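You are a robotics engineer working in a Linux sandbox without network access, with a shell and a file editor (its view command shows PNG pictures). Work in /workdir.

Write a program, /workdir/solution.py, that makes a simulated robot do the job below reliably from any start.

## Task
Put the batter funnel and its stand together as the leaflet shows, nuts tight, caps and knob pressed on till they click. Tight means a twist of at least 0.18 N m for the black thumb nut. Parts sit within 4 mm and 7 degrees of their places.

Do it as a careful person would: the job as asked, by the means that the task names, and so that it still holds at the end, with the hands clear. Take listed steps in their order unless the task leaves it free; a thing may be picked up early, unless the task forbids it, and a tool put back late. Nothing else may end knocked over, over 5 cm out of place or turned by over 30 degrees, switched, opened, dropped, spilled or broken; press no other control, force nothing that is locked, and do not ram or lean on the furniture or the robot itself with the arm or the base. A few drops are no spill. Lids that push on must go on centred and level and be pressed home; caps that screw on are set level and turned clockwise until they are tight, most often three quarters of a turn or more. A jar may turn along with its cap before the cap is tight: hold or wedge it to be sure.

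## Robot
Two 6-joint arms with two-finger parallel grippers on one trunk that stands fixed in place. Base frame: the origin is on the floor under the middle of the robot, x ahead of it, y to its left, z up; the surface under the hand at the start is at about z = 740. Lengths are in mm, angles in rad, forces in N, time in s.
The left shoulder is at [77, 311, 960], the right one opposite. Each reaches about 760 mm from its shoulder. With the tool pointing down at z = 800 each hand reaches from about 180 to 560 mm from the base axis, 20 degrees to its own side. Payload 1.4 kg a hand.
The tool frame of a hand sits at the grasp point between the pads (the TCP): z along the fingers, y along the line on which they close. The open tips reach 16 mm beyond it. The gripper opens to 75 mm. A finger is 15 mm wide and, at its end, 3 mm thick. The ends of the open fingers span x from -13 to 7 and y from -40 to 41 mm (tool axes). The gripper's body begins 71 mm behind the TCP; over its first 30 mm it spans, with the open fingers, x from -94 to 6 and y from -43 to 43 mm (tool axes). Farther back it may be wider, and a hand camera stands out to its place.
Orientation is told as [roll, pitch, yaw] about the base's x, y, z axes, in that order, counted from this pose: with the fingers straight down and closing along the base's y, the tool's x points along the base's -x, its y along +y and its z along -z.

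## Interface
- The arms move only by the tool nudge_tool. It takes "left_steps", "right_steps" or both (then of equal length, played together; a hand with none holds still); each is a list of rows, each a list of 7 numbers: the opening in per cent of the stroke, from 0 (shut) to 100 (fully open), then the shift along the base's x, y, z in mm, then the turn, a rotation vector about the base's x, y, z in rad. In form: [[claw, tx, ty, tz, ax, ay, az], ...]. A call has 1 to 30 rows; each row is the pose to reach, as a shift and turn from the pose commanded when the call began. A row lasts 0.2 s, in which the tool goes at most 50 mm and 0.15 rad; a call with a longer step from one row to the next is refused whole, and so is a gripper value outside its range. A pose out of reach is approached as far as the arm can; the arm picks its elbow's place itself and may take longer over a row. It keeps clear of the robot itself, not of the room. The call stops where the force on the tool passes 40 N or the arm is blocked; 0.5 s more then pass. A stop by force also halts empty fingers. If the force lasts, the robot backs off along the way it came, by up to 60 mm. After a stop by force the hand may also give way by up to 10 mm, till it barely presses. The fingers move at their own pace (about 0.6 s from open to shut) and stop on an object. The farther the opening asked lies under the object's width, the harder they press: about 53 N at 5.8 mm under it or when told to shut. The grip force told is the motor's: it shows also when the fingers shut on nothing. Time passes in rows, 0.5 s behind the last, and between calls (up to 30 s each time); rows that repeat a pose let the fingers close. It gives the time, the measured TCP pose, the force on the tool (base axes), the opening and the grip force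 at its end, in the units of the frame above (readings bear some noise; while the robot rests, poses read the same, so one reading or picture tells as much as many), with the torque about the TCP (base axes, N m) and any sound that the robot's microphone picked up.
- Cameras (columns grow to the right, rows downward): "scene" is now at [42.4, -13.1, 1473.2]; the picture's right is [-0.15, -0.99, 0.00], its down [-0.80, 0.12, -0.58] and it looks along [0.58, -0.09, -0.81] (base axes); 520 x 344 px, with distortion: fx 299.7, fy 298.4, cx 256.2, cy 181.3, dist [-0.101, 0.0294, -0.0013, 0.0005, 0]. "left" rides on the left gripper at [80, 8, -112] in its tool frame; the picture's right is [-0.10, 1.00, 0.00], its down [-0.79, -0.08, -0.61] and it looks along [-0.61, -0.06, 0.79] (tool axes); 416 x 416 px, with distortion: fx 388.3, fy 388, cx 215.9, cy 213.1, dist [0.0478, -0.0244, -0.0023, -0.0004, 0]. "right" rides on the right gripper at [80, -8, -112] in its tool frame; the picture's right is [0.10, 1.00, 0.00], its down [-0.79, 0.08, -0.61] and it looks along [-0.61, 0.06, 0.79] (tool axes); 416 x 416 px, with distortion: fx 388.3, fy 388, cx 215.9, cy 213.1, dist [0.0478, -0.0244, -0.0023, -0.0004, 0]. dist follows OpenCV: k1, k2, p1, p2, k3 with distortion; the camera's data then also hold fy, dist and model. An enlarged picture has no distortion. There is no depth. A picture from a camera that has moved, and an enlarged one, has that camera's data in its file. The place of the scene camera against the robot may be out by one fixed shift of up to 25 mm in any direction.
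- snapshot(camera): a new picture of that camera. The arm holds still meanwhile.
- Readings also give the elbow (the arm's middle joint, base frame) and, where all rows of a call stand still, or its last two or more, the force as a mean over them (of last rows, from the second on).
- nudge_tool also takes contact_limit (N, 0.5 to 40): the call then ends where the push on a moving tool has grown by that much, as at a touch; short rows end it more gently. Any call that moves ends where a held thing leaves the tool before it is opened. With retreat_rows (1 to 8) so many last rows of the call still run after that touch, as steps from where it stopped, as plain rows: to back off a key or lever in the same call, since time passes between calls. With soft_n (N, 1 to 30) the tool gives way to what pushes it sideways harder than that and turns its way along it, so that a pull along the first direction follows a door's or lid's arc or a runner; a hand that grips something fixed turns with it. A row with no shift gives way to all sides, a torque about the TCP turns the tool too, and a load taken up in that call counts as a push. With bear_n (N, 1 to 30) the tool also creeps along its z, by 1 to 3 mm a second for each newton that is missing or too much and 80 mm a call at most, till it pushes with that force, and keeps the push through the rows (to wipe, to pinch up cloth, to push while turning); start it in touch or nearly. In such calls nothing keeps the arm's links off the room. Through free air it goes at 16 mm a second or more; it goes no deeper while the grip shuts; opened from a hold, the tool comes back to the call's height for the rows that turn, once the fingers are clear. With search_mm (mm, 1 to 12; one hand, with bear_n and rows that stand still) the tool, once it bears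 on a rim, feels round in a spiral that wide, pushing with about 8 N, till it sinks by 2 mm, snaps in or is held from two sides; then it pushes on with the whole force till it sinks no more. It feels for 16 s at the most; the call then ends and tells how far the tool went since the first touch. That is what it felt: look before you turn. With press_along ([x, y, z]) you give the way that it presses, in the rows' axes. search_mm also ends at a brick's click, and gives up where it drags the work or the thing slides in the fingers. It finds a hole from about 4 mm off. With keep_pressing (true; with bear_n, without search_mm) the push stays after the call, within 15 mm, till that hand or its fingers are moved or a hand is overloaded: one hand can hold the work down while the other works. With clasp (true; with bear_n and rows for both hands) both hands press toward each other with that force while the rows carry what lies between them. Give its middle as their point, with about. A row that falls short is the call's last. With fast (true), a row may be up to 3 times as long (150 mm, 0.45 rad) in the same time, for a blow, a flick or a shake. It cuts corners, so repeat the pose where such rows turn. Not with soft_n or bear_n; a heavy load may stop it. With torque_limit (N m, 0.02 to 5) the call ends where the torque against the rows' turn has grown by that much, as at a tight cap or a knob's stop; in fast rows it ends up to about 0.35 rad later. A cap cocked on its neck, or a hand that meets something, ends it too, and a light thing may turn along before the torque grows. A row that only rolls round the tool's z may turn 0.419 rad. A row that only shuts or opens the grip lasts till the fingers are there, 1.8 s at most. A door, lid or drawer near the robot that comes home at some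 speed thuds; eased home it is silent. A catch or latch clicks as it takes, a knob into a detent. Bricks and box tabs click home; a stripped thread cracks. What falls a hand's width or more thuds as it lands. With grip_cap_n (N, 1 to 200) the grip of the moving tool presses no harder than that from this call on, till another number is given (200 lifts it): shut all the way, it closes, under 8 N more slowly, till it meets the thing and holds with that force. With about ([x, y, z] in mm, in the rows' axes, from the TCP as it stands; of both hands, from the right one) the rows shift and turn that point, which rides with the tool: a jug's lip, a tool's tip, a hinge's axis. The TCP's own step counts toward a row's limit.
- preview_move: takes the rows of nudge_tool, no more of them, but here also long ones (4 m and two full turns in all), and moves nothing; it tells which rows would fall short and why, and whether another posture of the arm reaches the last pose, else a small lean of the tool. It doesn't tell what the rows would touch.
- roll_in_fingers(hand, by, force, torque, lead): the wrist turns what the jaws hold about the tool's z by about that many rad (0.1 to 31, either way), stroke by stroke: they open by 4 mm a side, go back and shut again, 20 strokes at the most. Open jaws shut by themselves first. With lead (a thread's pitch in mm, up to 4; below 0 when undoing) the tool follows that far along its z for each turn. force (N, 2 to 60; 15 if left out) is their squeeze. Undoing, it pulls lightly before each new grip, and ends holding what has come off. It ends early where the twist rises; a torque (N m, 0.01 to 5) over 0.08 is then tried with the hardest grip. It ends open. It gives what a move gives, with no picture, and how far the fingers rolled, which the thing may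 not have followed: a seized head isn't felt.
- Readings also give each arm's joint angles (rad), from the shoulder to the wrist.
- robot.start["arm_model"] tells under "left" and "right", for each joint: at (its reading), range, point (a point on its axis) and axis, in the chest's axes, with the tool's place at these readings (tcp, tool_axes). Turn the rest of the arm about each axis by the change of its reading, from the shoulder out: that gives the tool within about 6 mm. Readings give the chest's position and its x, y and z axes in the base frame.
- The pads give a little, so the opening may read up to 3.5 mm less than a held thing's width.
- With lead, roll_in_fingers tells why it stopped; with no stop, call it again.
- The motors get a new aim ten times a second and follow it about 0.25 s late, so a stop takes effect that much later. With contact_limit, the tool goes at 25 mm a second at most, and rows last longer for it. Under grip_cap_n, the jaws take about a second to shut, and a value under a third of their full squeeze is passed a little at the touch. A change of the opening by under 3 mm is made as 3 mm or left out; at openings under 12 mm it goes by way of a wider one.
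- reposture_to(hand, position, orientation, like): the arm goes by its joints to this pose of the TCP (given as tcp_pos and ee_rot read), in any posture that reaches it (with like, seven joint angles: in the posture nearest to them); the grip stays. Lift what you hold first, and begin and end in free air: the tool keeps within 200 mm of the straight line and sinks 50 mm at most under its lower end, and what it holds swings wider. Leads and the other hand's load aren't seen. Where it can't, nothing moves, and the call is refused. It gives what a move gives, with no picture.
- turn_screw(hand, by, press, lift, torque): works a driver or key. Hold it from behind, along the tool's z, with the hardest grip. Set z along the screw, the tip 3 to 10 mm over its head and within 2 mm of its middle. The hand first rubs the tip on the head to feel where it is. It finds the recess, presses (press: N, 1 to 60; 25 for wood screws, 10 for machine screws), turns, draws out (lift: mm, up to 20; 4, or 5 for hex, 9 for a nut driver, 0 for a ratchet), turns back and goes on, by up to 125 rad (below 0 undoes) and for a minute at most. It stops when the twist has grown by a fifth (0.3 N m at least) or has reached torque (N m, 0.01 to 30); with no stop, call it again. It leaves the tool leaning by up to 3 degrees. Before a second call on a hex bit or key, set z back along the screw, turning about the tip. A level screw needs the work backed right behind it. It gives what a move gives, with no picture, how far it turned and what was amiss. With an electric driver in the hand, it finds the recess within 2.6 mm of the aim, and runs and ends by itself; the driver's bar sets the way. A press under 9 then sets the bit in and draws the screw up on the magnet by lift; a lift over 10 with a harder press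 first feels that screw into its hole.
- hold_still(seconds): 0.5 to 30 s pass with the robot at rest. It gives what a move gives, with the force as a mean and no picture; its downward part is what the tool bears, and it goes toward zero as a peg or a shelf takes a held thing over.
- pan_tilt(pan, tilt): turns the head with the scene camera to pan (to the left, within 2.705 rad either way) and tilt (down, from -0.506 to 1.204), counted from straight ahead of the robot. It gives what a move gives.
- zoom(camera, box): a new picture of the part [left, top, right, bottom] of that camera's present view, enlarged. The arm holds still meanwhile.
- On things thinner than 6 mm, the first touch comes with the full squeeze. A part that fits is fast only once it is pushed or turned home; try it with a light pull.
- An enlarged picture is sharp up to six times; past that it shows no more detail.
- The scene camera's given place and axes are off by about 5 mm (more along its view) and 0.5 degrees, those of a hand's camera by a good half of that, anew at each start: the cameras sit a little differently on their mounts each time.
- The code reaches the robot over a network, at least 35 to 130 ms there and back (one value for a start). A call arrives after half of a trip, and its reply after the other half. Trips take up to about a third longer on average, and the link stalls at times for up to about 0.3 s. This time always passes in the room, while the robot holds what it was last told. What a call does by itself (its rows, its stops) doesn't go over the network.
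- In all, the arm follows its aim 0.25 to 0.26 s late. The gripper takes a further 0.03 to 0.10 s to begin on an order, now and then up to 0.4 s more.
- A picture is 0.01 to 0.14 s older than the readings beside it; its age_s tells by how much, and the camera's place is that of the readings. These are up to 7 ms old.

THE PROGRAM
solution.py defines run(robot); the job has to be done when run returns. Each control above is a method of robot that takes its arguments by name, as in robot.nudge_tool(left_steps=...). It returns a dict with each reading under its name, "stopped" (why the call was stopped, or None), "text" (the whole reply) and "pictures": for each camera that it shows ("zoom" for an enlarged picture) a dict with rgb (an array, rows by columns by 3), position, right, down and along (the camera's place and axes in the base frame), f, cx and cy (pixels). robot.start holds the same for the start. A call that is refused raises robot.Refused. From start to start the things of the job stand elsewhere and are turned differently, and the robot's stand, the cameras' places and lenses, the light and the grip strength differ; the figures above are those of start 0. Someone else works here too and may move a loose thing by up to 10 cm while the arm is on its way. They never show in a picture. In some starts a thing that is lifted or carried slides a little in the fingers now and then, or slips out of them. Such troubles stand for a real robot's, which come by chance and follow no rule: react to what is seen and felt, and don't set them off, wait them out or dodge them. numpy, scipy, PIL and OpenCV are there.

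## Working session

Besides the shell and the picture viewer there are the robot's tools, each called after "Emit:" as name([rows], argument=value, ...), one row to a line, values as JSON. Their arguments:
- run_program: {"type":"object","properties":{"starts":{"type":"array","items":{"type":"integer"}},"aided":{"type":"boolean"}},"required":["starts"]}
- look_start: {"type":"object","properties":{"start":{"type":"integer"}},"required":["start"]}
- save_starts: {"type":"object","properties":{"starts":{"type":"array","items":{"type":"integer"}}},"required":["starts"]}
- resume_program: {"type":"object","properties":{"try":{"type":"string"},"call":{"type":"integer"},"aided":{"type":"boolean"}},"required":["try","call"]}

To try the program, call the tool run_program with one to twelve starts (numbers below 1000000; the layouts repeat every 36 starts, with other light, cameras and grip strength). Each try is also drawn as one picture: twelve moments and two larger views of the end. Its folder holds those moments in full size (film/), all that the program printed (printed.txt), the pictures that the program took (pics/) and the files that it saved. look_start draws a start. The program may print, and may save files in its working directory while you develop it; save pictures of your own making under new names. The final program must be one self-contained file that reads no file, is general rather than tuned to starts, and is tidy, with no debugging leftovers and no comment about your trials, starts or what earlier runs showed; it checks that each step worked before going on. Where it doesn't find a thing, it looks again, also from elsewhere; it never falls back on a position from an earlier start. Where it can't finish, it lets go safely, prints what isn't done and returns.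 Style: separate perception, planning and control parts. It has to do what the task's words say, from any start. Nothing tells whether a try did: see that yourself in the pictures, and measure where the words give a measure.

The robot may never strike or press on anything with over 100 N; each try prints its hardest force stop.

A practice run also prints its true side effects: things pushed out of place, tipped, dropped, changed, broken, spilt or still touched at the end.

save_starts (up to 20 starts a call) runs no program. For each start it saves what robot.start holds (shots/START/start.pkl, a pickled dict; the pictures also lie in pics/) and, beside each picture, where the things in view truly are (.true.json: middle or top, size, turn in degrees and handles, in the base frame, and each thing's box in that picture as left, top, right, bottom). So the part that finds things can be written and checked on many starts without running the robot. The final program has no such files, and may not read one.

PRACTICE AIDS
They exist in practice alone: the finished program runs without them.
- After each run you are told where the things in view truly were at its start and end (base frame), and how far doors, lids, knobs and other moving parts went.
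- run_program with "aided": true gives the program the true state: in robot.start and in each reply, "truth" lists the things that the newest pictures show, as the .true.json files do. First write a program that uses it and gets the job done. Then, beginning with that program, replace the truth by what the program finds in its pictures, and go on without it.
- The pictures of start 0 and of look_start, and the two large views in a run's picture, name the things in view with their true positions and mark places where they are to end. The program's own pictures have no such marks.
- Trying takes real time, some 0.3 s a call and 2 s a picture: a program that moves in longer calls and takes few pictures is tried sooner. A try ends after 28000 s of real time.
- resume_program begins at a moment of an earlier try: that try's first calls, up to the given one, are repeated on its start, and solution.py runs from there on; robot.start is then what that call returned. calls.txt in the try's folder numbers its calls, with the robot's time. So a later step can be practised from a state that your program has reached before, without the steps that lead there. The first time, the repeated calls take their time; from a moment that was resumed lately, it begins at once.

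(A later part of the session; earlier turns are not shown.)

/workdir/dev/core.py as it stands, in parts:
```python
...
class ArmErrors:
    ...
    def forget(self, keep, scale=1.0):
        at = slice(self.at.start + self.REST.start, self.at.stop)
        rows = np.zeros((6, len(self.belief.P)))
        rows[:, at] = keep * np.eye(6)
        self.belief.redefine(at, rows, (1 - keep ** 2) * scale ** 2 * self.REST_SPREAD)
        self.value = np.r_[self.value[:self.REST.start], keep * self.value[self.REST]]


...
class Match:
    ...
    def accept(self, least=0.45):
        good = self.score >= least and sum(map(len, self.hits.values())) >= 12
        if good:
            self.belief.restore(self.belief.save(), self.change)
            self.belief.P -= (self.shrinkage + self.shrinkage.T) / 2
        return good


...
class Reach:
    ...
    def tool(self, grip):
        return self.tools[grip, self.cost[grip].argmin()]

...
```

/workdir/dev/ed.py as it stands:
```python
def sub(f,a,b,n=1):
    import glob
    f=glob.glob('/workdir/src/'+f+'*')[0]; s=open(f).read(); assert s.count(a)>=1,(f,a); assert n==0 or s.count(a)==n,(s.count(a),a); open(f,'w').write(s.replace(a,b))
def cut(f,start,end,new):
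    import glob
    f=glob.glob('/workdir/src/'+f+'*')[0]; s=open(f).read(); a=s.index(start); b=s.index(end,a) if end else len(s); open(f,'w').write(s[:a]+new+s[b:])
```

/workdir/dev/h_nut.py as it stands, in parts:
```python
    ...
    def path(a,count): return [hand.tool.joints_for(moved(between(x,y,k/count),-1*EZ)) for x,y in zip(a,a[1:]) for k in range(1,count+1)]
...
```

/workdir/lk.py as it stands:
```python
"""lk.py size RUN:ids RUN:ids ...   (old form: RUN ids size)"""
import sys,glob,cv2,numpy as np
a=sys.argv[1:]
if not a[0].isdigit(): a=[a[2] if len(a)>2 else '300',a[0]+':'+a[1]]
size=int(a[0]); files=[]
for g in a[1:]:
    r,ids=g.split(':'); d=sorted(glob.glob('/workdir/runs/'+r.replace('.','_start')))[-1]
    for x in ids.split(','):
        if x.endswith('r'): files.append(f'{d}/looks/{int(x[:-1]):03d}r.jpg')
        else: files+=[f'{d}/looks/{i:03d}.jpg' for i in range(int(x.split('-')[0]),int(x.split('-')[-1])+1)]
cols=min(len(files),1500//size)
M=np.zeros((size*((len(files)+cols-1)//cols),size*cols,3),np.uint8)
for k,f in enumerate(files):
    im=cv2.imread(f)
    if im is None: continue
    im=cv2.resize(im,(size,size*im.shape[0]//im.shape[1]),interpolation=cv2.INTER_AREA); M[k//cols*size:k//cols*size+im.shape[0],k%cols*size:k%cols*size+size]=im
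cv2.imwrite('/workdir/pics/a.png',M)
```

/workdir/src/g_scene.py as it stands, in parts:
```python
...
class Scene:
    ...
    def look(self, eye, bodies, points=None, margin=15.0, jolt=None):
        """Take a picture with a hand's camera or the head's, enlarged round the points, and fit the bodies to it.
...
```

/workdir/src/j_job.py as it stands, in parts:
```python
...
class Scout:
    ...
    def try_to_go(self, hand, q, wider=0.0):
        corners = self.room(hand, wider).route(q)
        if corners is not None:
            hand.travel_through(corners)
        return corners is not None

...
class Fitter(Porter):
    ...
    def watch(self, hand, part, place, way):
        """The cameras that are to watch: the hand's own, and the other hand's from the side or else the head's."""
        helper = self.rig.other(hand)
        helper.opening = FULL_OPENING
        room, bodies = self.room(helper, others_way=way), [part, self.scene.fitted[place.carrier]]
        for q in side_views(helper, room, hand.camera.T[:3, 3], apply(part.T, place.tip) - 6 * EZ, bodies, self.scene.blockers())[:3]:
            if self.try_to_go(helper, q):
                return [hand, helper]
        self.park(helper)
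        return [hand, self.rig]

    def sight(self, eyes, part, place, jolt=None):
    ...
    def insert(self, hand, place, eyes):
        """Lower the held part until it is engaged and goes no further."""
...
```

View /workdir/pics/a.png

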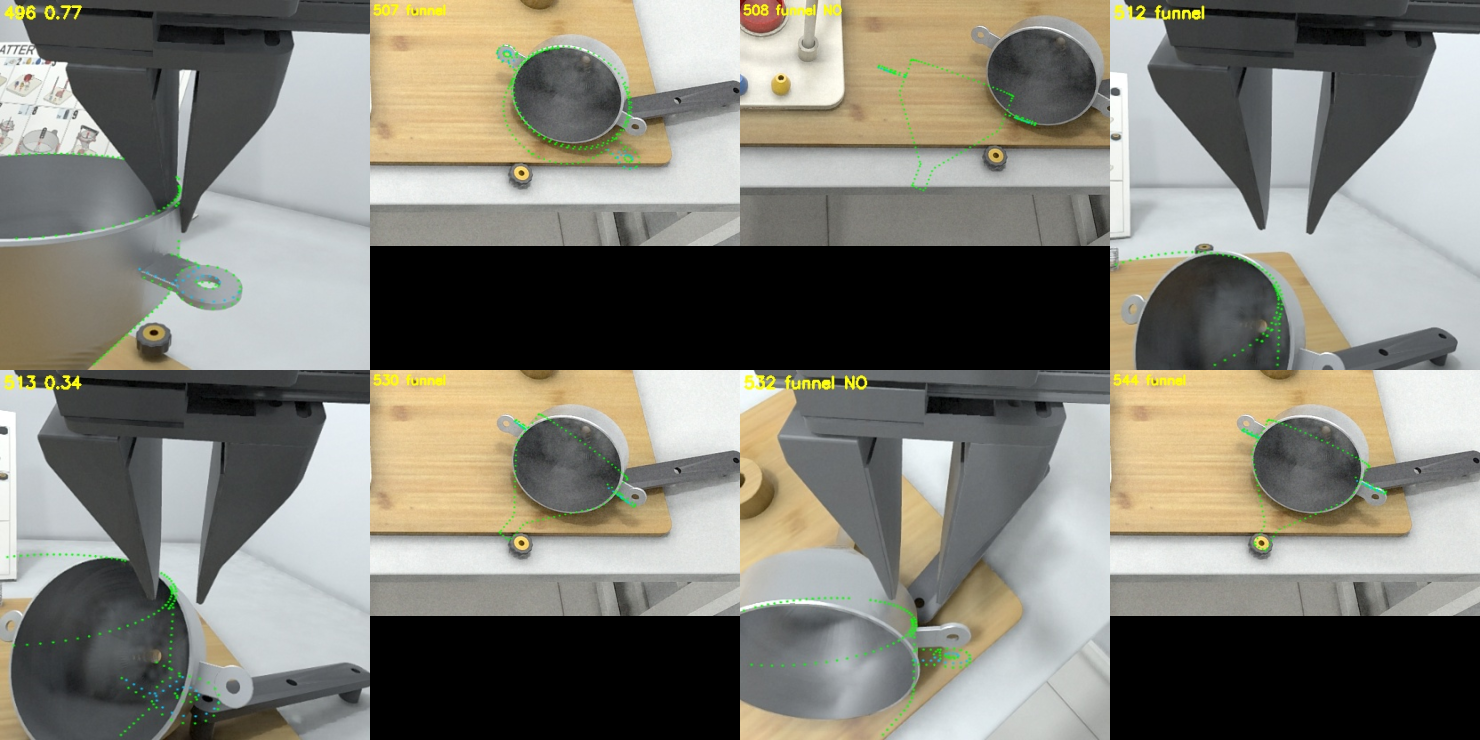

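```bash
cd /workdir && sed -n '/===== wide/,$p' runs/044_start17/log.txt | grep -vE "CHECKPOINT|ident|head" | cut -c1-130 | head -90
```

```text
[68 99s] ===== wide nozzle
[69 99s] jolt 0.66 0.88
[77 99s] plan wide nozzle right 9.14 0.0 14.0 1.0 True [  73.7 -144.9  763.2] 0.0
[84 114s] steer right [-0.4 -0.3  1.7 17.6 20.8 10.1] 4
[85 114s] jolt 0.69 0.97
[85 114s] look 49 r 0.97 s0.7 wide nozzle:0.97/292/2.7
[90 118s] steer right [ 0.4  0.   2.3 26.2 23.2 10.2] 4
[92 120s] steer right [-0.5 -0.5 -0.1 -0.9 -1.3 20. ] 1
[93 122s] grip 19.4 26.5
[95 123s] look 50 r 0.98 s1.6 wide nozzle:0.98/199/3.0
[98 133s] look 51 r 0.97 s2.6 wide nozzle:0.98/183/1.1 PLATE:0.95/151/1.7
[99 133s] jolt 0.43 0.99
[99 133s] look 52 l 0.69 s1.8 wide nozzle:0.99/70/5.3 PLATE:0.60/222/2.2
[100 134s] steer right [-0.1  0.4 -1.7 -0.4 -2.1  0. ] 0
[101 134s] jolt 0.22 0.98
[101 134s] look 53 r 0.97 s3.1 wide nozzle:0.98/183/4.9 PLATE:0.96/134/1.5
[102 134s] jolt 0.36 0.9
[102 134s] look 54 l 0.78 s1.3 wide nozzle:0.90/70/6.3 PLATE:0.72/130/0.1
[107 139s] steer right [ -2.   -1.2   1.4  -7.3 -10.6  12. ] 4
[108 140s] entered [2.  2.6 7.5 0. ]
[110 142s] jolt 0.31 0.98
[110 142s] look 55 r 0.95 s2.8 wide nozzle:0.98/188/6.2 PLATE:0.90/103/1.4
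[111 142s] jolt 0.6 0.99
[111 142s] look 56 l 0.85 s1.1 wide nozzle:0.99/90/4.8 PLATE:0.64/60/0.1
[111 142s] down [2.2 2.8 4.3 0. ] [2.8, 2.7, 6.6]
[113 143s] jolt 0.46 1.0
[113 143s] look 57 r 0.97 s0.9 wide nozzle:1.00/141/4.7 PLATE:0.93/108/0.0
[114 143s] jolt 0.51 0.92
[114 143s] look 58 l 0.81 s1.0 wide nozzle:0.92/84/5.4 PLATE:0.64/57/0.1
[114 143s] down [2.8 2.9 4.1 0. ] [4.1, 4.3, 9.1]
[116 145s] jolt 0.32 0.99
[116 145s] look 59 r 0.98 s2.8 wide nozzle:0.99/200/5.4 PLATE:0.95/110/1.3
[117 145s] jolt 0.43 0.98
[117 145s] look 60 l 0.82 s1.0 wide nozzle:0.98/80/5.5 PLATE:0.64/69/0.0
[117 145s] down [3.2 2.4 3.6 0. ] [2.0, 3.6, 12.0]
[121 149s] steer right [ -0.6   0.    0.1 -16.4   0.8 -17.2] 2
[122 149s] jolt 0.2 0.97
[122 149s] look 61 r 0.96 s3.4 wide nozzle:0.97/181/5.5 PLATE:0.95/132/1.7
[123 149s] jolt 0.4 0.9
[123 149s] look 62 l 0.82 s1.1 wide nozzle:0.90/82/5.2 PLATE:0.76/101/0.1
[128 154s] steer right [  0.3   0.3  -1.7 -31.4  13.   -1.1] 4
[129 155s] entered [-1.7  1.2 18.6  0. ]
[133 159s] steer right [ -1.3  -0.8  -2.3 -12.8   0.5   4. ] 2
[134 159s] jolt 0.17 0.98
[134 159s] look 63 r 0.97 s1.6 wide nozzle:0.98/175/5.1 PLATE:0.95/143/0.8
[135 159s] jolt 0.33 0.91
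[135 159s] look 64 l 0.68 s1.3 wide nozzle:0.91/80/5.0 PLATE:0.57/158/0.2
[140 163s] steer right [  1.4   0.7  -1.4  10.2 -13.  -13.8] 4
[141 165s] entered [ 0.8 -1.2 18.4  0. ]
[142 166s] steer right [ 0.3  0.2  1.5  4.7 -4.1 -0. ] 0
[143 166s] jolt 0.17 0.97
[143 166s] look 65 r 0.95 s1.3 wide nozzle:0.97/186/4.9 PLATE:0.92/124/0.5
[144 166s] jolt 0.41 0.97
[144 166s] look 66 l 0.85 s1.4 wide nozzle:0.97/77/5.0 PLATE:0.77/110/0.1
[149 170s] steer right [ -0.5  -0.5  -0.3 -12.1  14.3  18. ] 4
[150 172s] entered [2.1 1.4 6.3 0. ]
[152 173s] jolt 0.39 0.98
[152 173s] look 67 r 0.97 s1.7 wide nozzle:0.98/201/4.9 PLATE:0.95/104/0.8
[153 173s] jolt 0.58 0.93
[153 173s] look 68 l 0.82 s0.9 wide nozzle:0.93/87/5.1 PLATE:0.68/70/0.1
[153 173s] down [2.5 2.6 3.7 0. ] [-1.6, -0.6, 6.3]
[155 175s] jolt 0.34 0.98
[155 175s] look 69 r 0.96 s2.8 wide nozzle:0.98/188/4.8 PLATE:0.93/101/1.3
[156 175s] jolt 0.53 0.9
[156 175s] look 70 l 0.80 s0.9 wide nozzle:0.90/90/4.6 PLATE:0.67/63/0.1
[156 175s] down [1.3 3.5 4.5 0. ] [3.1, 3.7, 8.1]
[158 176s] jolt 0.45 0.97
[158 176s] look 71 r 0.96 s1.3 wide nozzle:0.97/188/4.5 PLATE:0.93/108/0.5
[159 176s] jolt 0.57 0.93
[159 176s] look 72 l 0.82 s0.9 wide nozzle:0.93/89/4.5 PLATE:0.66/61/0.1
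[159 176s] down [1.3 3.5 4.5 0. ] [3.6, 4.6, 9.8]
[160 178s] steer right [ 0.9  0.1 -0.5  1.7  2.3  0. ] 0
[161 178s] jolt 0.45 0.98
[161 178s] look 73 r 0.96 s2.7 wide nozzle:0.98/181/4.4 PLATE:0.94/128/1.3
[162 178s] jolt 0.51 0.92
[162 178s] look 74 l 0.81 s0.9 wide nozzle:0.92/89/3.5 PLATE:0.73/116/0.1
[167 183s] steer right [  0.8   1.3  -2.5  40.1  20.3 -16.2] 4
[168 184s] entered [-1.2 -3.2 18.5  0. ]
[172 188s] steer right [ 0.6  2.8  1.6  2.7 -6.7 -0.1] 2
[173 188s] jolt 0.39 0.98
[173 188s] look 75 r 0.97 s4.0 wide nozzle:0.98/201/3.1 PLATE:0.97/128/2.0
[174 188s] jolt 0.46 0.98
[174 188s] look 76 l 0.84 s1.0 wide nozzle:0.98/76/4.6 PLATE:0.74/110/0.1
[179 192s] steer right [  -4.6   -5.4    0.7 -117.3   73.5   32.4] 4
[180 195s] entered [1.3 3.5 3.7 0. ]
[182 196s] jolt 0.46 0.95
[182 196s] look 77 r 0.94 s3.4 wide nozzle:0.95/150/4.6 PLATE:0.92/105/2.0
[183 196s] jolt 0.51 0.96
[183 196s] look 78 l 0.84 s0.9 wide nozzle:0.96/100/5.0 PLATE:0.61/49/0.1
[183 196s] down [1.8 5.  4.9 0. ] [2.2, 1.7, 9.8]
```

```bash
cd /workdir && python3 lk.py 370 044.17:51-58; sed -n '1,/===== wide/p' runs/044_start17/log.txt | grep -E "look" | cut -c1-110 | head -24; cat src/e_matching.py | sed -n 95,253p
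```

```text
[2 3s] look 1 l 0.76 s1.3 OPEN_FINGERTIPS:0.76/68/3.0
[4 6s] look 2 r 0.80 s1.0 OPEN_FINGERTIPS:0.80/67/2.5
[7 8s] look 3 head 0.78 s2.1 PLATE:0.77/241/10.5 BOARD:0.80/244/10.2
[8 8s] look 4 head 0.69 s5.3 PLATE:0.69/768/1.9 BOARD:0.00/0/1.3
[9 8s] look 5 head 0.76 s2.5 PLATE:0.71/629/1.7 BOARD:1.00/140/1.9
[49 58s] look 29 l 0.78 s2.8 PLATE:0.78/572/42.3
[51 60s] look 30 l 0.84 s2.4 PLATE:0.84/428/4.9
[53 65s] look 31 l 0.76 s3.1 PLATE:0.76/362/5.7
[55 70s] look 32 l 0.79 s4.2 PLATE:0.79/543/3.9
[57 76s] look 33 l 0.80 s2.0 PLATE:0.80/466/0.7
[60 84s] look 34 r 0.81 s1.8 PLATE:0.81/643/3.8
[62 87s] look 35 r 0.79 s1.5 PLATE:0.79/336/5.3
[64 92s] look 36 r 0.83 s2.7 PLATE:0.83/643/2.3
[66 95s] look 37 r 0.84 s5.7 PLATE:0.84/476/10.9
[68 99s] look 38 r 0.84 s1.9 PLATE:0.84/554/0.7
    seen = np.ones(len(X), bool)
    if len(X):
        low, high = np.minimum(X.min(0), eye), np.maximum(X.max(0), eye)
        for body in bodies:
            corners = apply(body.T, body.shape.corners)
            if (corners.max(0) > low).all() and (corners.min(0) < high).all():
                back = inverse(body.T)
                seen[seen] = ~body.shape.blocks(apply(back, X[seen]), apply(back, eye))
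    return seen


def visible_edges(picture, body, others, spacing):
    """Samples (rows of Shape.edges) of the body's edges that the picture should show."""
    T, eye = body.T, picture.T[:3, 3]
    own_eye = apply(inverse(T), eye)
    rows = body.shape.edges(own_eye, spacing * np.linalg.norm(own_eye - body.shape.middle) / picture.f[0])
    rows = rows[picture.inside(apply(T, rows[:, :3]))]
    blockers = [body] + [b for b in others if b is not body]
    return rows[unhidden(apply(T, rows[:, :3] + 0.25 * rows[:, 6:9]), eye, blockers)]


def edge_geometry(picture, T, rows):
    """Where the samples lie in the picture, their outward normals there, and their motion for a twist of the body."""
    X = apply(T, rows[:, :3])
    u = picture.project(X)
    by_shift = np.stack([(picture.project(X + 0.01 * axis) - u) / 0.01 for axis in T[:3, :3].T], -1)
    tangent = unit(np.einsum("nij,nj->ni", by_shift, rows[:, 3:6]))
    normals = tangent[:, ::-1] * [-1, 1]
    normals *= np.where(np.einsum("ni,nij,nj->n", normals, by_shift, rows[:, 6:9]) < 0, -1, 1)[:, None]
    return u, normals, np.concatenate([by_shift, np.cross(rows[:, None, :3], by_shift)], 2)


def directions(normals):
    """Which of a picture's edge maps suits each normal."""
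    return np.rint(np.arctan2(normals[:, 1], normals[:, 0]) / (np.pi / 8)).astype(int) % 8


def search_offset(picture, u, normals, motion):
    """Among the errors x ~ N(0, 1) that move the samples u by motion @ x, the one that suits the picture best."""
    _, size, axes = np.linalg.svd(motion.reshape(-1, motion.shape[2]) / np.sqrt(len(u)), full_matrices=False)
    axes, size = axes[size > 0.7], size[size > 0.7]
    if len(size) == 0:
        return np.zeros(motion.shape[2])
    keep = np.linspace(0, len(u) - 1, min(len(u), 240)).astype(int)
    u, flat = u[keep], (motion[keep] @ axes.T).reshape(-1, len(size)).T
    direction, rng = directions(normals[keep]), np.random.default_rng(0)
    shrink = int(np.clip(2 ** np.round(np.log2(size[0] / 5)), 1, 8))
    x = 1.3 * rng.standard_normal((int(np.clip(60 * np.prod(1 + size[:3] / (2 * shrink)), 300, 5000)), len(size)))
    x[0] = 0
    for shrink in [s for s in (8, 8, 4, 4, 2, 2, 1, 1, 1) if s <= shrink]:
        maps = picture.edge_maps(shrink)
        where = np.rint((u + (x @ flat).reshape(len(x), -1, 2) + 0.5) / shrink - 0.5).astype(int)
        score = maps[direction, np.clip(where[..., 1], 0, maps.shape[1] - 1),
                     np.clip(where[..., 0], 0, maps.shape[2] - 1)].mean(1)
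        best = x[np.argsort(-score * np.exp(-0.012 * (x * x).sum(1)))[:40]]
        jitter = np.minimum(0.7 * shrink / size, 0.5) * rng.standard_normal((600, len(size)))
        x = np.vstack([best, np.repeat(best, 15, 0) + jitter])
    return best[0] @ axes


def edge_hits(offsets, strength, scale):
    return (np.abs(offsets) < 0.9 + 0.12 * scale) * np.minimum(strength / 0.33, 1)


@dataclass
class Match:
    """A fit of bodies to a picture: the share of their edges that was found, the length of those that should show,
    and what the fit would do to the belief.
    """

    score: float = 0.0
    length: float = 0.0
    surprise: float = 0.0
    belief: Belief = None
    change: np.ndarray = None
    shrinkage: np.ndarray = None
    hits: dict = field(default_factory=dict)

    def score_of(self, body):
        hits = self.hits.get(body, ())
        return np.mean(hits) if len(hits) >= 12 else 0.0

    def accept(self, least=0.45):
        good = self.score >= least and sum(map(len, self.hits.values())) >= 12
        if good:
            self.belief.restore(self.belief.save(), self.change)
            self.belief.P -= (self.shrinkage + self.shrinkage.T) / 2
        return good


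def shape_doubt(picture, body, rows):
    """The covariance of the twist that small errors of a shape can feign: mostly a shift along the line of sight."""
    sight = rows[:, :3].mean(0) - apply(inverse(body.T), picture.T[:3, 3])
    extent = rows[:, :3].std(0).max() + 1
    along = np.r_[sight * 0.12 / extent, 0, 0, 0]
    A = adjoint(pose(p=rows[:, :3].mean(0)))
    return A @ spread(0.07, 0.0003 + 0.06 / extent) @ A.T + np.outer(along, along)


def edge_information(G, offsets, weights, outline, scale, doubt):
    """The normal equations of one body's edges, allowing for outlines that seem a little too wide or narrow."""
    J = np.c_[G, outline]
    H, b = J.T @ (J * weights[:, None]), J.T @ (weights * offsets)
    own = H[6, 6] + 1 / (0.3 ** 2 + (0.06 * scale) ** 2)
    H, b = H[:6, :6] - np.outer(H[:6, 6], H[6, :6]) / own, b[:6] - H[:6, 6] * b[6] / own
    damping = np.linalg.inv(np.eye(6) + H @ doubt)
    return damping @ H, damping @ b


def match(picture, bodies, others=()):
    """Fit the bodies' edges to the picture, within what the belief allows. The belief stays as it is."""
    belief, camera = picture.camera.belief, picture.camera
    picture.T, saved = camera.T, belief.save()
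    blockers = list(bodies) + [b for b in others if b not in bodies]
    seen = [(b, visible_edges(picture, b, blockers, 6)) for b in bodies]
    seen = [(b, rows) for b, rows in seen if len(rows) >= 4]
    if not seen:
        return Match()
    bodies = [b for b, _ in seen]
    Z = np.vstack([b.relative_to(camera) for b in bodies])
    units = np.tile([1, 1, 1, 100, 100, 100], len(bodies))
    variance, axes = np.linalg.eigh(Z @ belief.P @ Z.T * np.outer(units, units))
    axes, sigma = axes[:, variance > 1e-6], np.sqrt(variance[variance > 1e-6])
    twists = (axes * sigma / units[:, None]).reshape(len(bodies), 6, -1)
    gain = belief.P @ Z.T @ (units[:, None] * axes / sigma)

    parts = [edge_geometry(picture, b.T, rows) for b, rows in seen]
    x = search_offset(picture, np.vstack([p[0] for p in parts]), np.vstack([p[1] for p in parts]),
                      np.vstack([p[2] @ B for p, B in zip(parts, twists)]))
    for turn, reach in enumerate((5, 4, 3, 2.5, 2.5)):
        belief.restore(saved, gain @ x)
        picture.T = camera.T
        if turn in (0, 2):
            samples = [visible_edges(picture, b, blockers, 4) for b in bodies]
        found = []
        for body, rows, B in zip(bodies, samples, twists):
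            if len(rows):
                u, normals, motion = edge_geometry(picture, body.T, rows)
                scale = picture.scale_at(apply(body.T, body.shape.middle))
                found.append((np.einsum("ni,nij->nj", normals, motion), *picture.nearest_edges(u, normals, reach),
                              rows[:, 9], scale, shape_doubt(picture, body, rows), B, body))
        start = x
        for _ in range(3):
            H, b = np.eye(len(x)), np.zeros(len(x))
            for G, offsets, strength, outline, scale, doubt, B, _ in found:
                weights = 2 * strength / (1 + ((offsets - G @ B @ (x - start)) / (0.25 * reach)) ** 2)
                A, pull = edge_information(G, offsets, weights, outline, scale, doubt)
                H += B.T @ A @ B
                b += B.T @ (pull + A @ B @ start)
            x = np.linalg.solve(H, b)
    belief.restore(saved)
    picture.T = camera.T
    if not found:
        return Match()
    hits = {body: edge_hits(offsets - G @ B @ (x - start), strength, scale)
            for G, offsets, strength, _, scale, _, B, body in found}
    every = np.concatenate(list(hits.values()))
    return Match(every.mean(), 4 * len(every) / scale, float(np.sqrt(x @ x)), belief, gain @ x,
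                 gain @ (np.eye(len(x)) - np.linalg.inv(H)) @ gain.T, hits)
```

View /workdir/pics/a.png

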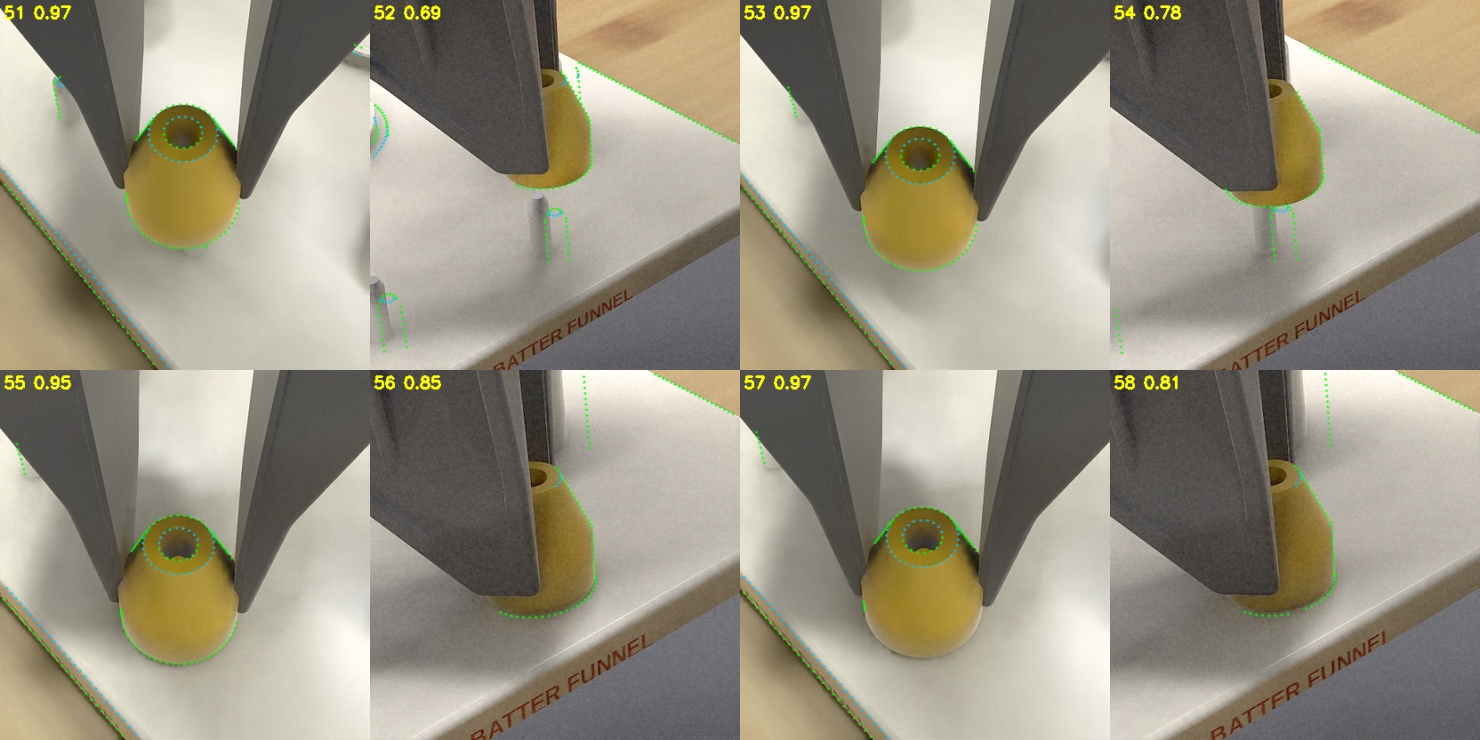

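```bash
cd /workdir && sed -n 78,170p src/d_belief.py; for f in runs/044_*/log.txt; do echo $f $(grep -c "jolt" $f) $(grep -c "look" $f); done
```

```text
class Body(Frame):
    def __init__(self, belief, shape, value, covariance, parent=None):
        super().__init__(belief, value, covariance, parent)
        self.shape = shape


class Solid:
    """A shape that pictures don't correct: it rides with a frame or stands in the world."""

    def __init__(self, shape, frame=None, at=np.eye(4)):
        self.shape, self.frame, self.at = shape, frame, at

    @property
    def T(self):
        return self.at if self.frame is None else self.frame.T


class ArmErrors:
    """Where the tool truly is for given motor angles.

    The errors are a shift and a tilt of the arm's foot, the joints' offsets, their give under the arm's
    weight, and a small rest that is renewed as the arm travels.
    """

    SHIFT, TILT, OFFSET, SAG, REST = slice(0, 3), slice(3, 6), slice(6, 12), slice(12, 18), slice(18, 24)
    REST_SPREAD = spread(0.5, 0.0015)

    def __init__(self, belief, base, foot, q):
        self.belief, self.base, self.foot, self.q = belief, base, foot, q
        self.value = np.zeros(24)
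        sigma = np.r_[[12.0] * 3, [0.002] * 3, 0.012, 0.015, 0.02, 0.06, 0.04, 0.05,
                      0, 0.002, 0.002, 0.01, 0.01, 0, np.sqrt(np.diag(self.REST_SPREAD))]
        self.at = belief.enlist(self, np.diag(sigma ** 2))
        self._memo = (None, None, None, None)

    @staticmethod
    def changed(value, change):
        return value + change

    def root(self):
        return self.base.T @ pose(rot(self.value[self.TILT]), self.foot + self.value[self.SHIFT])

    def _bend(self, q):
        return self.value[self.OFFSET] + self.value[self.SAG] * weight_torques(q)

    def pose_at(self, q):
        return self.root() @ chain(q + self._bend(q))[0] @ small_pose(self.value[self.REST])

    def joints_for(self, T):
        """The motor angles that truly bring the tool to the pose T."""
        true = solve_joints(inverse(self.root()) @ T @ inverse(small_pose(self.value[self.REST])))
        if np.isnan(true).any():
            return true
        return true - self._bend(true - self._bend(true))

    def rough_joints_for(self, poses):
        """As joints_for, but for a stack of poses and with the sag as it is now."""
        return solve_joints(inverse(self.root()) @ poses) - self._bend(self.q)

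    def rough_chain(self, q):
        """The chain in the world for a stack of motor angles, with the sag as it is now."""
        root = self.root()
        T, points, axes = chain(q + self._bend(self.q))
        return root @ T, apply(root, points), axes @ root[:3, :3].T

    @property
    def T(self):
        key = (self.value, self.q, self.base.value)
        if any(a is not b for a, b in zip(key, self._memo)):
            self._memo = (*key, self.pose_at(self.q))
        return self._memo[3]

    def sensitivity(self):
        root = self.root()
        _, points, axes = chain(self.q + self._bend(self.q))
        joints = adjoint(root) @ np.c_[np.cross(points, axes), axes].T
        M = self.base.sensitivity()
        M[:, self.at] = np.c_[adjoint(root), joints, joints * weight_torques(self.q), adjoint(self.T)]
        return M

    def read(self, q):
        """Take new motor angles; the farther the arm has gone, the less is known of the rest."""
        self.forget(np.exp(-np.linalg.norm(q - self.q) / 0.8))
        self.q = q

    def forget(self, keep, scale=1.0):
        at = slice(self.at.start + self.REST.start, self.at.stop)
        rows = np.zeros((6, len(self.belief.P)))
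        rows[:, at] = keep * np.eye(6)
        self.belief.redefine(at, rows, (1 - keep ** 2) * scale ** 2 * self.REST_SPREAD)
        self.value = np.r_[self.value[:self.REST.start], keep * self.value[self.REST]]
runs/044_start10/log.txt 9 326
runs/044_start11/log.txt 5 159
runs/044_start12/log.txt 5 362
runs/044_start17/log.txt 67 681
runs/044_start36/log.txt 5 326
runs/044_start37/log.txt 7 352
runs/044_start40/log.txt 13 311
runs/044_start42/log.txt 8 405
runs/044_start43/log.txt 17 401
runs/044_start51/log.txt 4 409
runs/044_start8/log.txt 16 374
runs/044_start9/log.txt 4 344
```

```bash
cd /workdir && python3 - <<'E'
import sys; sys.path.insert(0,'dev')
from ed import *
sub('j_','''            if self.try_to_go(helper, q):
                return [hand, helper]
''','''            if self.try_to_go(helper, q):
                helper.tool.forget(0.7, 5.0)
                self.scene.look(helper, [self.scene.plate]).accept(0.5)
                return [hand, helper]
''')
E
sed -n '1,/===== wide/p' runs/044_start12/log.txt | grep -vE "steer|CHECKPOINT|look|jolt" | cut -c1-150 | awk -F'[][ ]' '$2>60' | grep -v "head" | head -70; tail -5 runs/044_start12/printed.txt
```

```text
[75 107s] ident 43 r thumb nut no [-120.8 -437.5  752.5] [nut 89 e0.38 c0.00 g0.45 m360.8] [nut 90 e0.46 c-0.27 g0.71 m-703.9]
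[76 107s] ident 44 r thumb nut no [ -98.7 -366.9  764.6] [nut 90 e0.34 c0.39 g1.10 m1830] [nut 88 e0.40 c0.20 g0.96 m1680]
[80 117s] ident 45 l thumb nut no [-169.3  -55.9  752.7] [nut 90 e0.66 c0.44 g1.48 m3103] [nut 90 e0.35 c-0.05 g0.92 m-1115]
[81 117s] ident 46 l thumb nut no [-169.8  -29.4  752.7] [nut 91 e0.64 c0.31 g1.08 m3853] [nut 89 e0.38 c-0.12 g0.69 m-1112]
[82 117s] ident 47 l thumb nut no [-170.8 -149.3  752.3] [nut 90 e0.61 c0.34 g0.68 m2810] [nut 179 e0.22 c0.13 g0.39 m-426.4]
[83 117s] ident 48 l thumb nut no [-128.7  -62.5  764.7] [nut 86 e0.46 c0.31 g0.91 m1060] [nut 106 e0.26 c-0.04 g0.53 m-1384]
[84 117s] ident 49 l thumb nut no [nut 87 e0.37 c0.26 g0.77 m-205.2] [nut 179 e0.13 c0.05 g0.05 m-2960]
[88 132s] ident 50 r thumb nut no [-114.  -437.5  751.8] [nut 80 e0.66 c-0.12 g0.47 m2781] [nut 100 e0.40 c0.05 g0.52 m155.7]
[89 132s] ident 51 r thumb nut no [ -87.7 -408.3  759.4] [nut 180 e0.31 c0.30 g0.58 m1782] [nut 0 e0.30 c0.34 g1.36 m1638]
[90 132s] ident 52 r thumb nut no [-100.5 -382.6  764.5] [nut 90 e0.25 c0.41 g2.08 m217.3] [nut 90 e0.19 c0.10 g1.31 m-1060]
[91 132s] ident 53 r thumb nut no [-174.3 -390.5  754.2] [nut 81 e0.71 c0.51 g1.30 m2952] [nut 101 e0.51 c0.53 g1.32 m2452]
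[92 132s] ident 54 r thumb nut no [nut 91 e0.42 c0.01 g1.15 m-214.6] [nut 90 e0.24 c0.14 g1.17 m-1447]
[96 146s] ident 55 l thumb nut no [-162.8  -25.1  752.7] [nut 90 e0.65 c0.40 g1.34 m4152] [nut 89 e0.44 c0.41 g1.50 m2235]
[97 146s] ident 56 l thumb nut no [-162.5   37.8  752.7] [nut 90 e0.65 c0.41 g1.05 m2479] [nut 89 e0.40 c0.36 g1.12 m1194]
[98 146s] ident 57 l thumb nut no [nut 90 e0.22 c0.29 g0.87 m-463] [nut 180 e0.15 c0.09 g0.12 m-2651]
[101 152s] ident 58 l thumb nut no [-171.3  190.   752.8] [nut 89 e0.60 c0.30 g0.93 m2406] [nut 90 e0.64 c0.35 g1.27 m1082]
[102 152s] ident 59 l thumb nut no [-165.    -2.8  752.8] [nut 90 e0.73 c0.55 g0.88 m3183] [nut 91 e0.32 c0.37 g0.63 m122.3]
[105 157s] ident 60 l thumb nut no [-165.7  387.9  752.8] [nut 92 e0.62 c0.36 g1.51 m1375] [nut 88 e0.50 c0.29 g1.37 m731.3]
[111 169s] ident 61 r thumb nut no [-171.  -186.4  752.3] [nut 90 e0.34 c0.31 g1.60 m1238] [nut 90 e0.15 c0.23 g1.59 m-1381]
[114 172s] ident 62 r thumb nut no [-115.6 -439.3  752.8] [nut 90 e0.64 c0.23 g1.15 m2471] [nut 90 e0.33 c-0.05 g0.67 m-1348]
[115 172s] ident 63 r thumb nut no [ -96.7 -380.8  764.8] [nut 92 e0.27 c0.25 g0.87 m952.3] [nut 90 e0.23 c0.28 g0.79 m-43.65]
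[116 172s] ident 64 r thumb nut no [ -94.7 -342.2  759.2] [nut 0 e0.38 c0.25 g0.49 m1264] [nut 180 e0.38 c0.17 g0.57 m1142]
[117 172s] ident 65 r thumb nut no [-174.2 -407.7  752.8] [nut 90 e0.68 c0.28 g0.77 m4558] [nut 90 e0.45 c0.40 g0.82 m1800]
[120 181s] ident 66 r thumb nut no [  46.5 -102.2  764.6] [nut 90 e0.14 c0.34 g0.28 m313.5] [nut 0 e0.22 c0.09 g-0.01 m-223.3]
[133 206s] ident 67 r thumb nut no [  55.6 -439.8  752.6] [nut 90 e0.53 c0.41 g0.10 m2002] [nut 90 e0.48 c0.39 g0.21 m1671]
[136 212s] ident 68 r thumb nut no [-49.4 -96.8 778.7] [nut 90 e0.39 c0.20 g0.70 m1355] [nut 90 e0.24 c0.26 g0.74 m681.2]
[137 212s] ident 69 r thumb nut no [ -17.4 -102.1  764.7] [nut 90 e0.40 c0.19 g0.65 m1850] [nut 90 e0.39 c0.19 g0.57 m1246]
[141 227s] ident 70 l thumb nut no [nut 90 e0.22 c0.19 g0.46 m-771.9] [nut 149 e0.28 c0.14 g0.20 m-938.4]
[144 234s] ident 71 l thumb nut no [-101.2  273.7  764.7] [nut 90 e0.53 c0.10 g0.20 m1985] [nut 90 e0.58 c0.11 g0.18 m1927]
[145 234s] ident 72 l thumb nut no [-75.2 281.8 764.5] [nut 90 e0.28 c0.23 g0.45 m720.9] [nut 89 e0.27 c0.15 g0.45 m-642.8]
[146 234s] ident 73 l thumb nut no [-80.8 333.6 764.7] [nut 90 e0.33 c0.05 g0.67 m911.6] [nut 90 e0.29 c0.04 g0.57 m-522.6]
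[149 241s] ident 74 l thumb nut no [nut 90 e0.41 c0.04 g0.42 m-546.1] [nut 89 e0.25 c-0.03 g0.30 m-2180]
[156 262s] ident 75 r thumb nut no [ -58.2 -437.7  755. ] [nut 97 e0.58 c-0.12 g0.80 m763.3] [nut 180 e0.32 c0.19 g0.35 m526.2]
[157 262s] ident 76 r thumb nut no [ 131.1 -435.2  752.9] [nut 89 e0.38 c0.14 g0.19 m813.8] [nut 179 e0.29 c0.16 g0.26 m348]
[158 262s] ident 77 r thumb nut no [nut 97 e0.53 c-0.10 g0.55 m-678.2] [nut 179 e0.17 c0.09 g0.63 m-2494]
[159 262s] ident 78 r thumb nut no [ -21.6 -437.7  755.1] [nut 97 e0.55 c-0.12 g0.49 m205.2] [nut 90 e0.35 c-0.08 g0.44 m-874.1]
[160 262s] ident 79 r thumb nut no [  12.4 -437.7  754.7] [nut 97 e0.55 c-0.11 g0.56 m28.63] [nut 90 e0.32 c-0.08 g0.47 m-1207]
[160 262s] MISSING ['thumb nut']
[163 283s] ident 80 r spring no [ 140.1 -190.4  764.9] [ing 1 e0.52 c0.68 g0.50 m6111] [ing 91 e0.40 c0.26 g-0.03 m2077]
[212 321s] ident 110 r thumb nut no [ 135.9 -193.9  764.6] [nut 90 e0.75 c0.30 g0.84 m5919] [nut 90 e0.70 c0.30 g0.89 m5178]
[213 321s] ident 111 r thumb nut OK [ 172.  -320.9  746.8] [nut 0 e0.67 c0.89 g0.76 m5890] [nut 177 e0.50 c0.84 g0.78 m4578]
[214 321s] ident 112 r spring OK [ 142.8 -198.1  759.3] [ing 91 e0.76 c0.91 g1.71 m7044] [ing 0 e0.60 c0.89 g1.72 m6761]
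[214 321s] plan rescue spring right 20.8 19.0 [ 142.7 -197.8  759. ]
[216 329s] ident 113 r spring OK [ 139.6 -198.2  765.2] [ing 1 e0.59 c0.82 g1.43 m5908] [ing 90 e0.59 c0.76 g1.34 m4799]
[216 329s] TROUBLE spring no hand can bring it to its place
[217 329s] TEXT right hand out of reach, approached as far as the arm can: row 9 (row 9: the arm can't take that pose from this posture; short by 10.0
[218 340s] ident 114 r spring no [ 139.4 -198.2  765.1] [ing 1 e0.00 c0.03 g-0.00 m-2289]
[261 383s] ident 138 r valve rod no [ 157.  -313.7  765.5] [rod 91 e0.55 c0.40 g0.39 m0.529] [rod 90 e0.36 c0.19 g0.40 m0.3456]
[262 383s] ident 139 r valve rod no [  63.2 -131.8  764.9] [rod 87 e0.18 c0.05 g0.73 m0.1734]
[263 383s] ident 140 r valve rod no [ 157.8 -175.   765.4] [rod 89 e0.48 c0.00 g0.68 m0.4626]
[264 383s] ident 141 r valve rod no [ 126.2 -165.9  757.8] [rod 89 e0.26 c0.14 g0.75 m0.2476] [rod 92 e0.20 c0.07 g0.92 m0.195]
[268 396s] ident 142 l valve rod no [-129.3   -4.5  761.2] [rod 90 e0.54 c0.35 g0.86 m0.5207] [rod 91 e0.52 c0.33 g0.94 m0.4953]
[269 396s] ident 143 l valve rod no [-171.7 -124.2  747.3] [rod 88 e0.55 c0.17 g0.99 m0.5326] [rod 89 e0.51 c0.00 g0.93 m0.4858]
[270 396s] ident 144 l valve rod no [-171.7 -184.3  753.1] [rod 94 e0.51 c0.00 g0.73 m0.4878] [rod 91 e0.48 c0.00 g0.72 m0.4626]
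[271 396s] ident 145 l valve rod no [-169.4  -19.9  750.2] [rod 86 e0.42 c0.31 g0.97 m0.3995] [rod 88 e0.39 c0.00 g0.96 m0.3714]
[274 402s] ident 146 l valve rod no [-131.5    0.7  762.2] [rod 90 e0.50 c0.00 g0.88 m0.476] [rod 89 e0.46 c0.00 g0.85 m0.4399]
[275 402s] ident 147 l valve rod no [-169.9  203.   751.7] [rod 87 e0.51 c0.09 g0.95 m0.4858] [rod 87 e0.47 c0.00 g0.99 m0.4531]
[276 402s] ident 148 l valve rod no [-171.1  142.5  751.3] [rod 89 e0.51 c0.10 g0.95 m0.4895] [rod 89 e0.41 c0.14 g0.95 m0.3976]
[279 408s] ident 149 l valve rod no [-169.3  282.8  753. ] [rod 87 e0.56 c0.22 g1.02 m0.5374] [rod 89 e0.53 c0.14 g0.99 m0.5055]
[280 408s] ident 150 l valve rod no [-169.9  179.7  751.8] [rod 90 e0.68 c0.12 g0.67 m0.6518] [rod 91 e0.52 c0.20 g0.79 m0.5028]
[281 408s] ident 151 l valve rod no [-79.5 306.6 764. ] [rod 93 e0.44 c0.29 g0.54 m0.4215]
[282 408s] ident 152 l valve rod no [-92.  188.6 761.1] [rod 90 e0.26 c0.09 g0.75 m0.2517] [rod 94 e0.25 c0.00 g0.71 m0.2421]
[283 408s] ident 153 l spring no [-81.2 299.9 759.1] [ing 90 e0.64 c-0.13 g-0.00 m1342] [ing 88 e0.25 c0.00 g-0.00 m-333.8]
[286 414s] ident 154 l valve rod no [-128.6  426.7  762.5] [rod 90 e0.36 c0.04 g0.95 m0.3476] [rod 88 e0.29 c0.00 g0.87 m0.2773]
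[287 414s] ident 155 l valve rod no [-164.8  344.2  752.4] [rod 90 e0.66 c0.21 g0.75 m0.6314] [rod 90 e0.61 c0.11 g0.69 m0.5903]
[288 414s] ident 156 l valve rod no [-213.1  481.2  754.2] [rod 91 e0.37 c0.00 g1.01 m0.3557] [rod 92 e0.35 c0.00 g0.99 m0.3367]
[289 414s] ident 157 l valve rod no [-213.   537.9  752.4] [rod 90 e0.35 c0.00 g0.88 m0.339] [rod 90 e0.32 c0.41 g0.82 m0.3029]
[293 428s] ident 158 r valve rod no [-173.4 -256.4  752.9] [rod 90 e0.60 c0.19 g0.99 m0.5732] [rod 92 e0.56 c0.23 g1.00 m0.5412]
[294 428s] ident 159 r valve rod no [-173.1 -341.5  750.6] [rod 87 e0.52 c0.25 g0.83 m0.5001] [rod 91 e0.47 c0.17 g0.72 m0.4511]
[295 428s] ident 160 r valve rod no [ -97.3 -351.3  762.1] [rod 91 e0.44 c0.00 g0.44 m0.421]
funnel: it isn't where it was seen
funnel: it isn't where it was seen
funnel: it isn't where it was seen
funnel: it isn't where it was seen
failed
```

```bash
cd /workdir && sed -n '1,/===== wide/p' runs/044_start12/log.txt | grep -vE "steer|CHECKPOINT|jolt" | cut -c1-165 | awk -F'[][ ]' '$2>160' | grep -vE "ident.* no |look.*head" | head -60; grep -E "valve rod:" runs/044_start12/log.txt | head -8 | cut -c1-100; python3 lk.py 370 044.12:80,110-114
```

```text
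[209 291s] ident 109 head spring OK [ 139.3 -193.6  758.9] [ing 89 e0.66 c0.86 g1.51 m1393] [ing 1 e0.65 c0.82 g1.38 m1314]
[213 321s] ident 111 r thumb nut OK [ 172.  -320.9  746.8] [nut 0 e0.67 c0.89 g0.76 m5890] [nut 177 e0.50 c0.84 g0.78 m4578]
[214 321s] ident 112 r spring OK [ 142.8 -198.1  759.3] [ing 91 e0.76 c0.91 g1.71 m7044] [ing 0 e0.60 c0.89 g1.72 m6761]
[214 321s] plan rescue spring right 20.8 19.0 [ 142.7 -197.8  759. ]
[216 329s] ident 113 r spring OK [ 139.6 -198.2  765.2] [ing 1 e0.59 c0.82 g1.43 m5908] [ing 90 e0.59 c0.76 g1.34 m4799]
[216 329s] TROUBLE spring no hand can bring it to its place
[217 329s] TEXT right hand out of reach, approached as far as the arm can: row 9 (row 9: the arm can't take that pose from this posture; short by 10.0 mm and 0.122 r
[258 346s] ident 137 head spring OK [ 135.9 -195.4  758.8] [ing 91 e0.62 c0.71 g1.07 m949.5] [ing 1 e0.63 c0.69 g0.90 m832]
[306 440s] ident 167 r spring OK [ 131.  -192.   764.9] [ing 2 e0.54 c0.90 g1.68 m6093] [ing 90 e0.61 c0.85 g1.54 m5382]
[346 453s] ident 190 head thumb nut no
[351 453s] ident 195 head thumb nut OK [ -99.6 -442.5  755.4] [nut 118 e0.52 c0.60 g2.00 m1564] [nut 0 e0.52 c0.22 g1.87 m1417]
[351 453s] TROUBLE thumb nut no hand can bring it to its place
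[351 453s] TROUBLE thumb nut no hand can bring it to its place
[353 504s] ident 196 r bridge OK [ -91.1 -407.9  758.8] [dge 5 e0.98 c0.57 g0.46 m2.488e+05]
[391 510s] ident 218 head valve rod OK [ 149.3 -171.6  761.8] [rod 90 e0.59 c0.62 g0.84 m0.5677] [rod 90 e0.40 c0.00 g0.93 m0.3816]
[397 510s] ident 224 head thumb nut OK [-100.1 -442.8  755.9] [nut 115 e0.70 c0.59 g2.04 m1641] [nut 0 e0.52 c0.25 g1.82 m1393]
[483 705s] ===== wide nozzle
[178 291s] look 93 head 0.97 s0.2 valve rod:0.97/209/0.2
[233 346s] look 127 head 0.23 s2.0 valve rod:0.23/208/1.9
[491 705s] look 271 head 0.47 s0.2 valve rod:0.47/197/0.3
[520 750s] look 284 head 0.34 s2.3 valve rod:0.34/41/1.6
[531 758s] look 294 head 0.49 s0.2 valve rod:0.49/197/0.4
[560 791s] look 307 head 0.49 s0.2 valve rod:0.49/196/0.4
[597 829s] look 327 head 0.57 s0.1 valve rod:0.57/165/0.3
[639 870s] look 347 head 0.00 s0.0 valve rod:0.00/0/0.0
```

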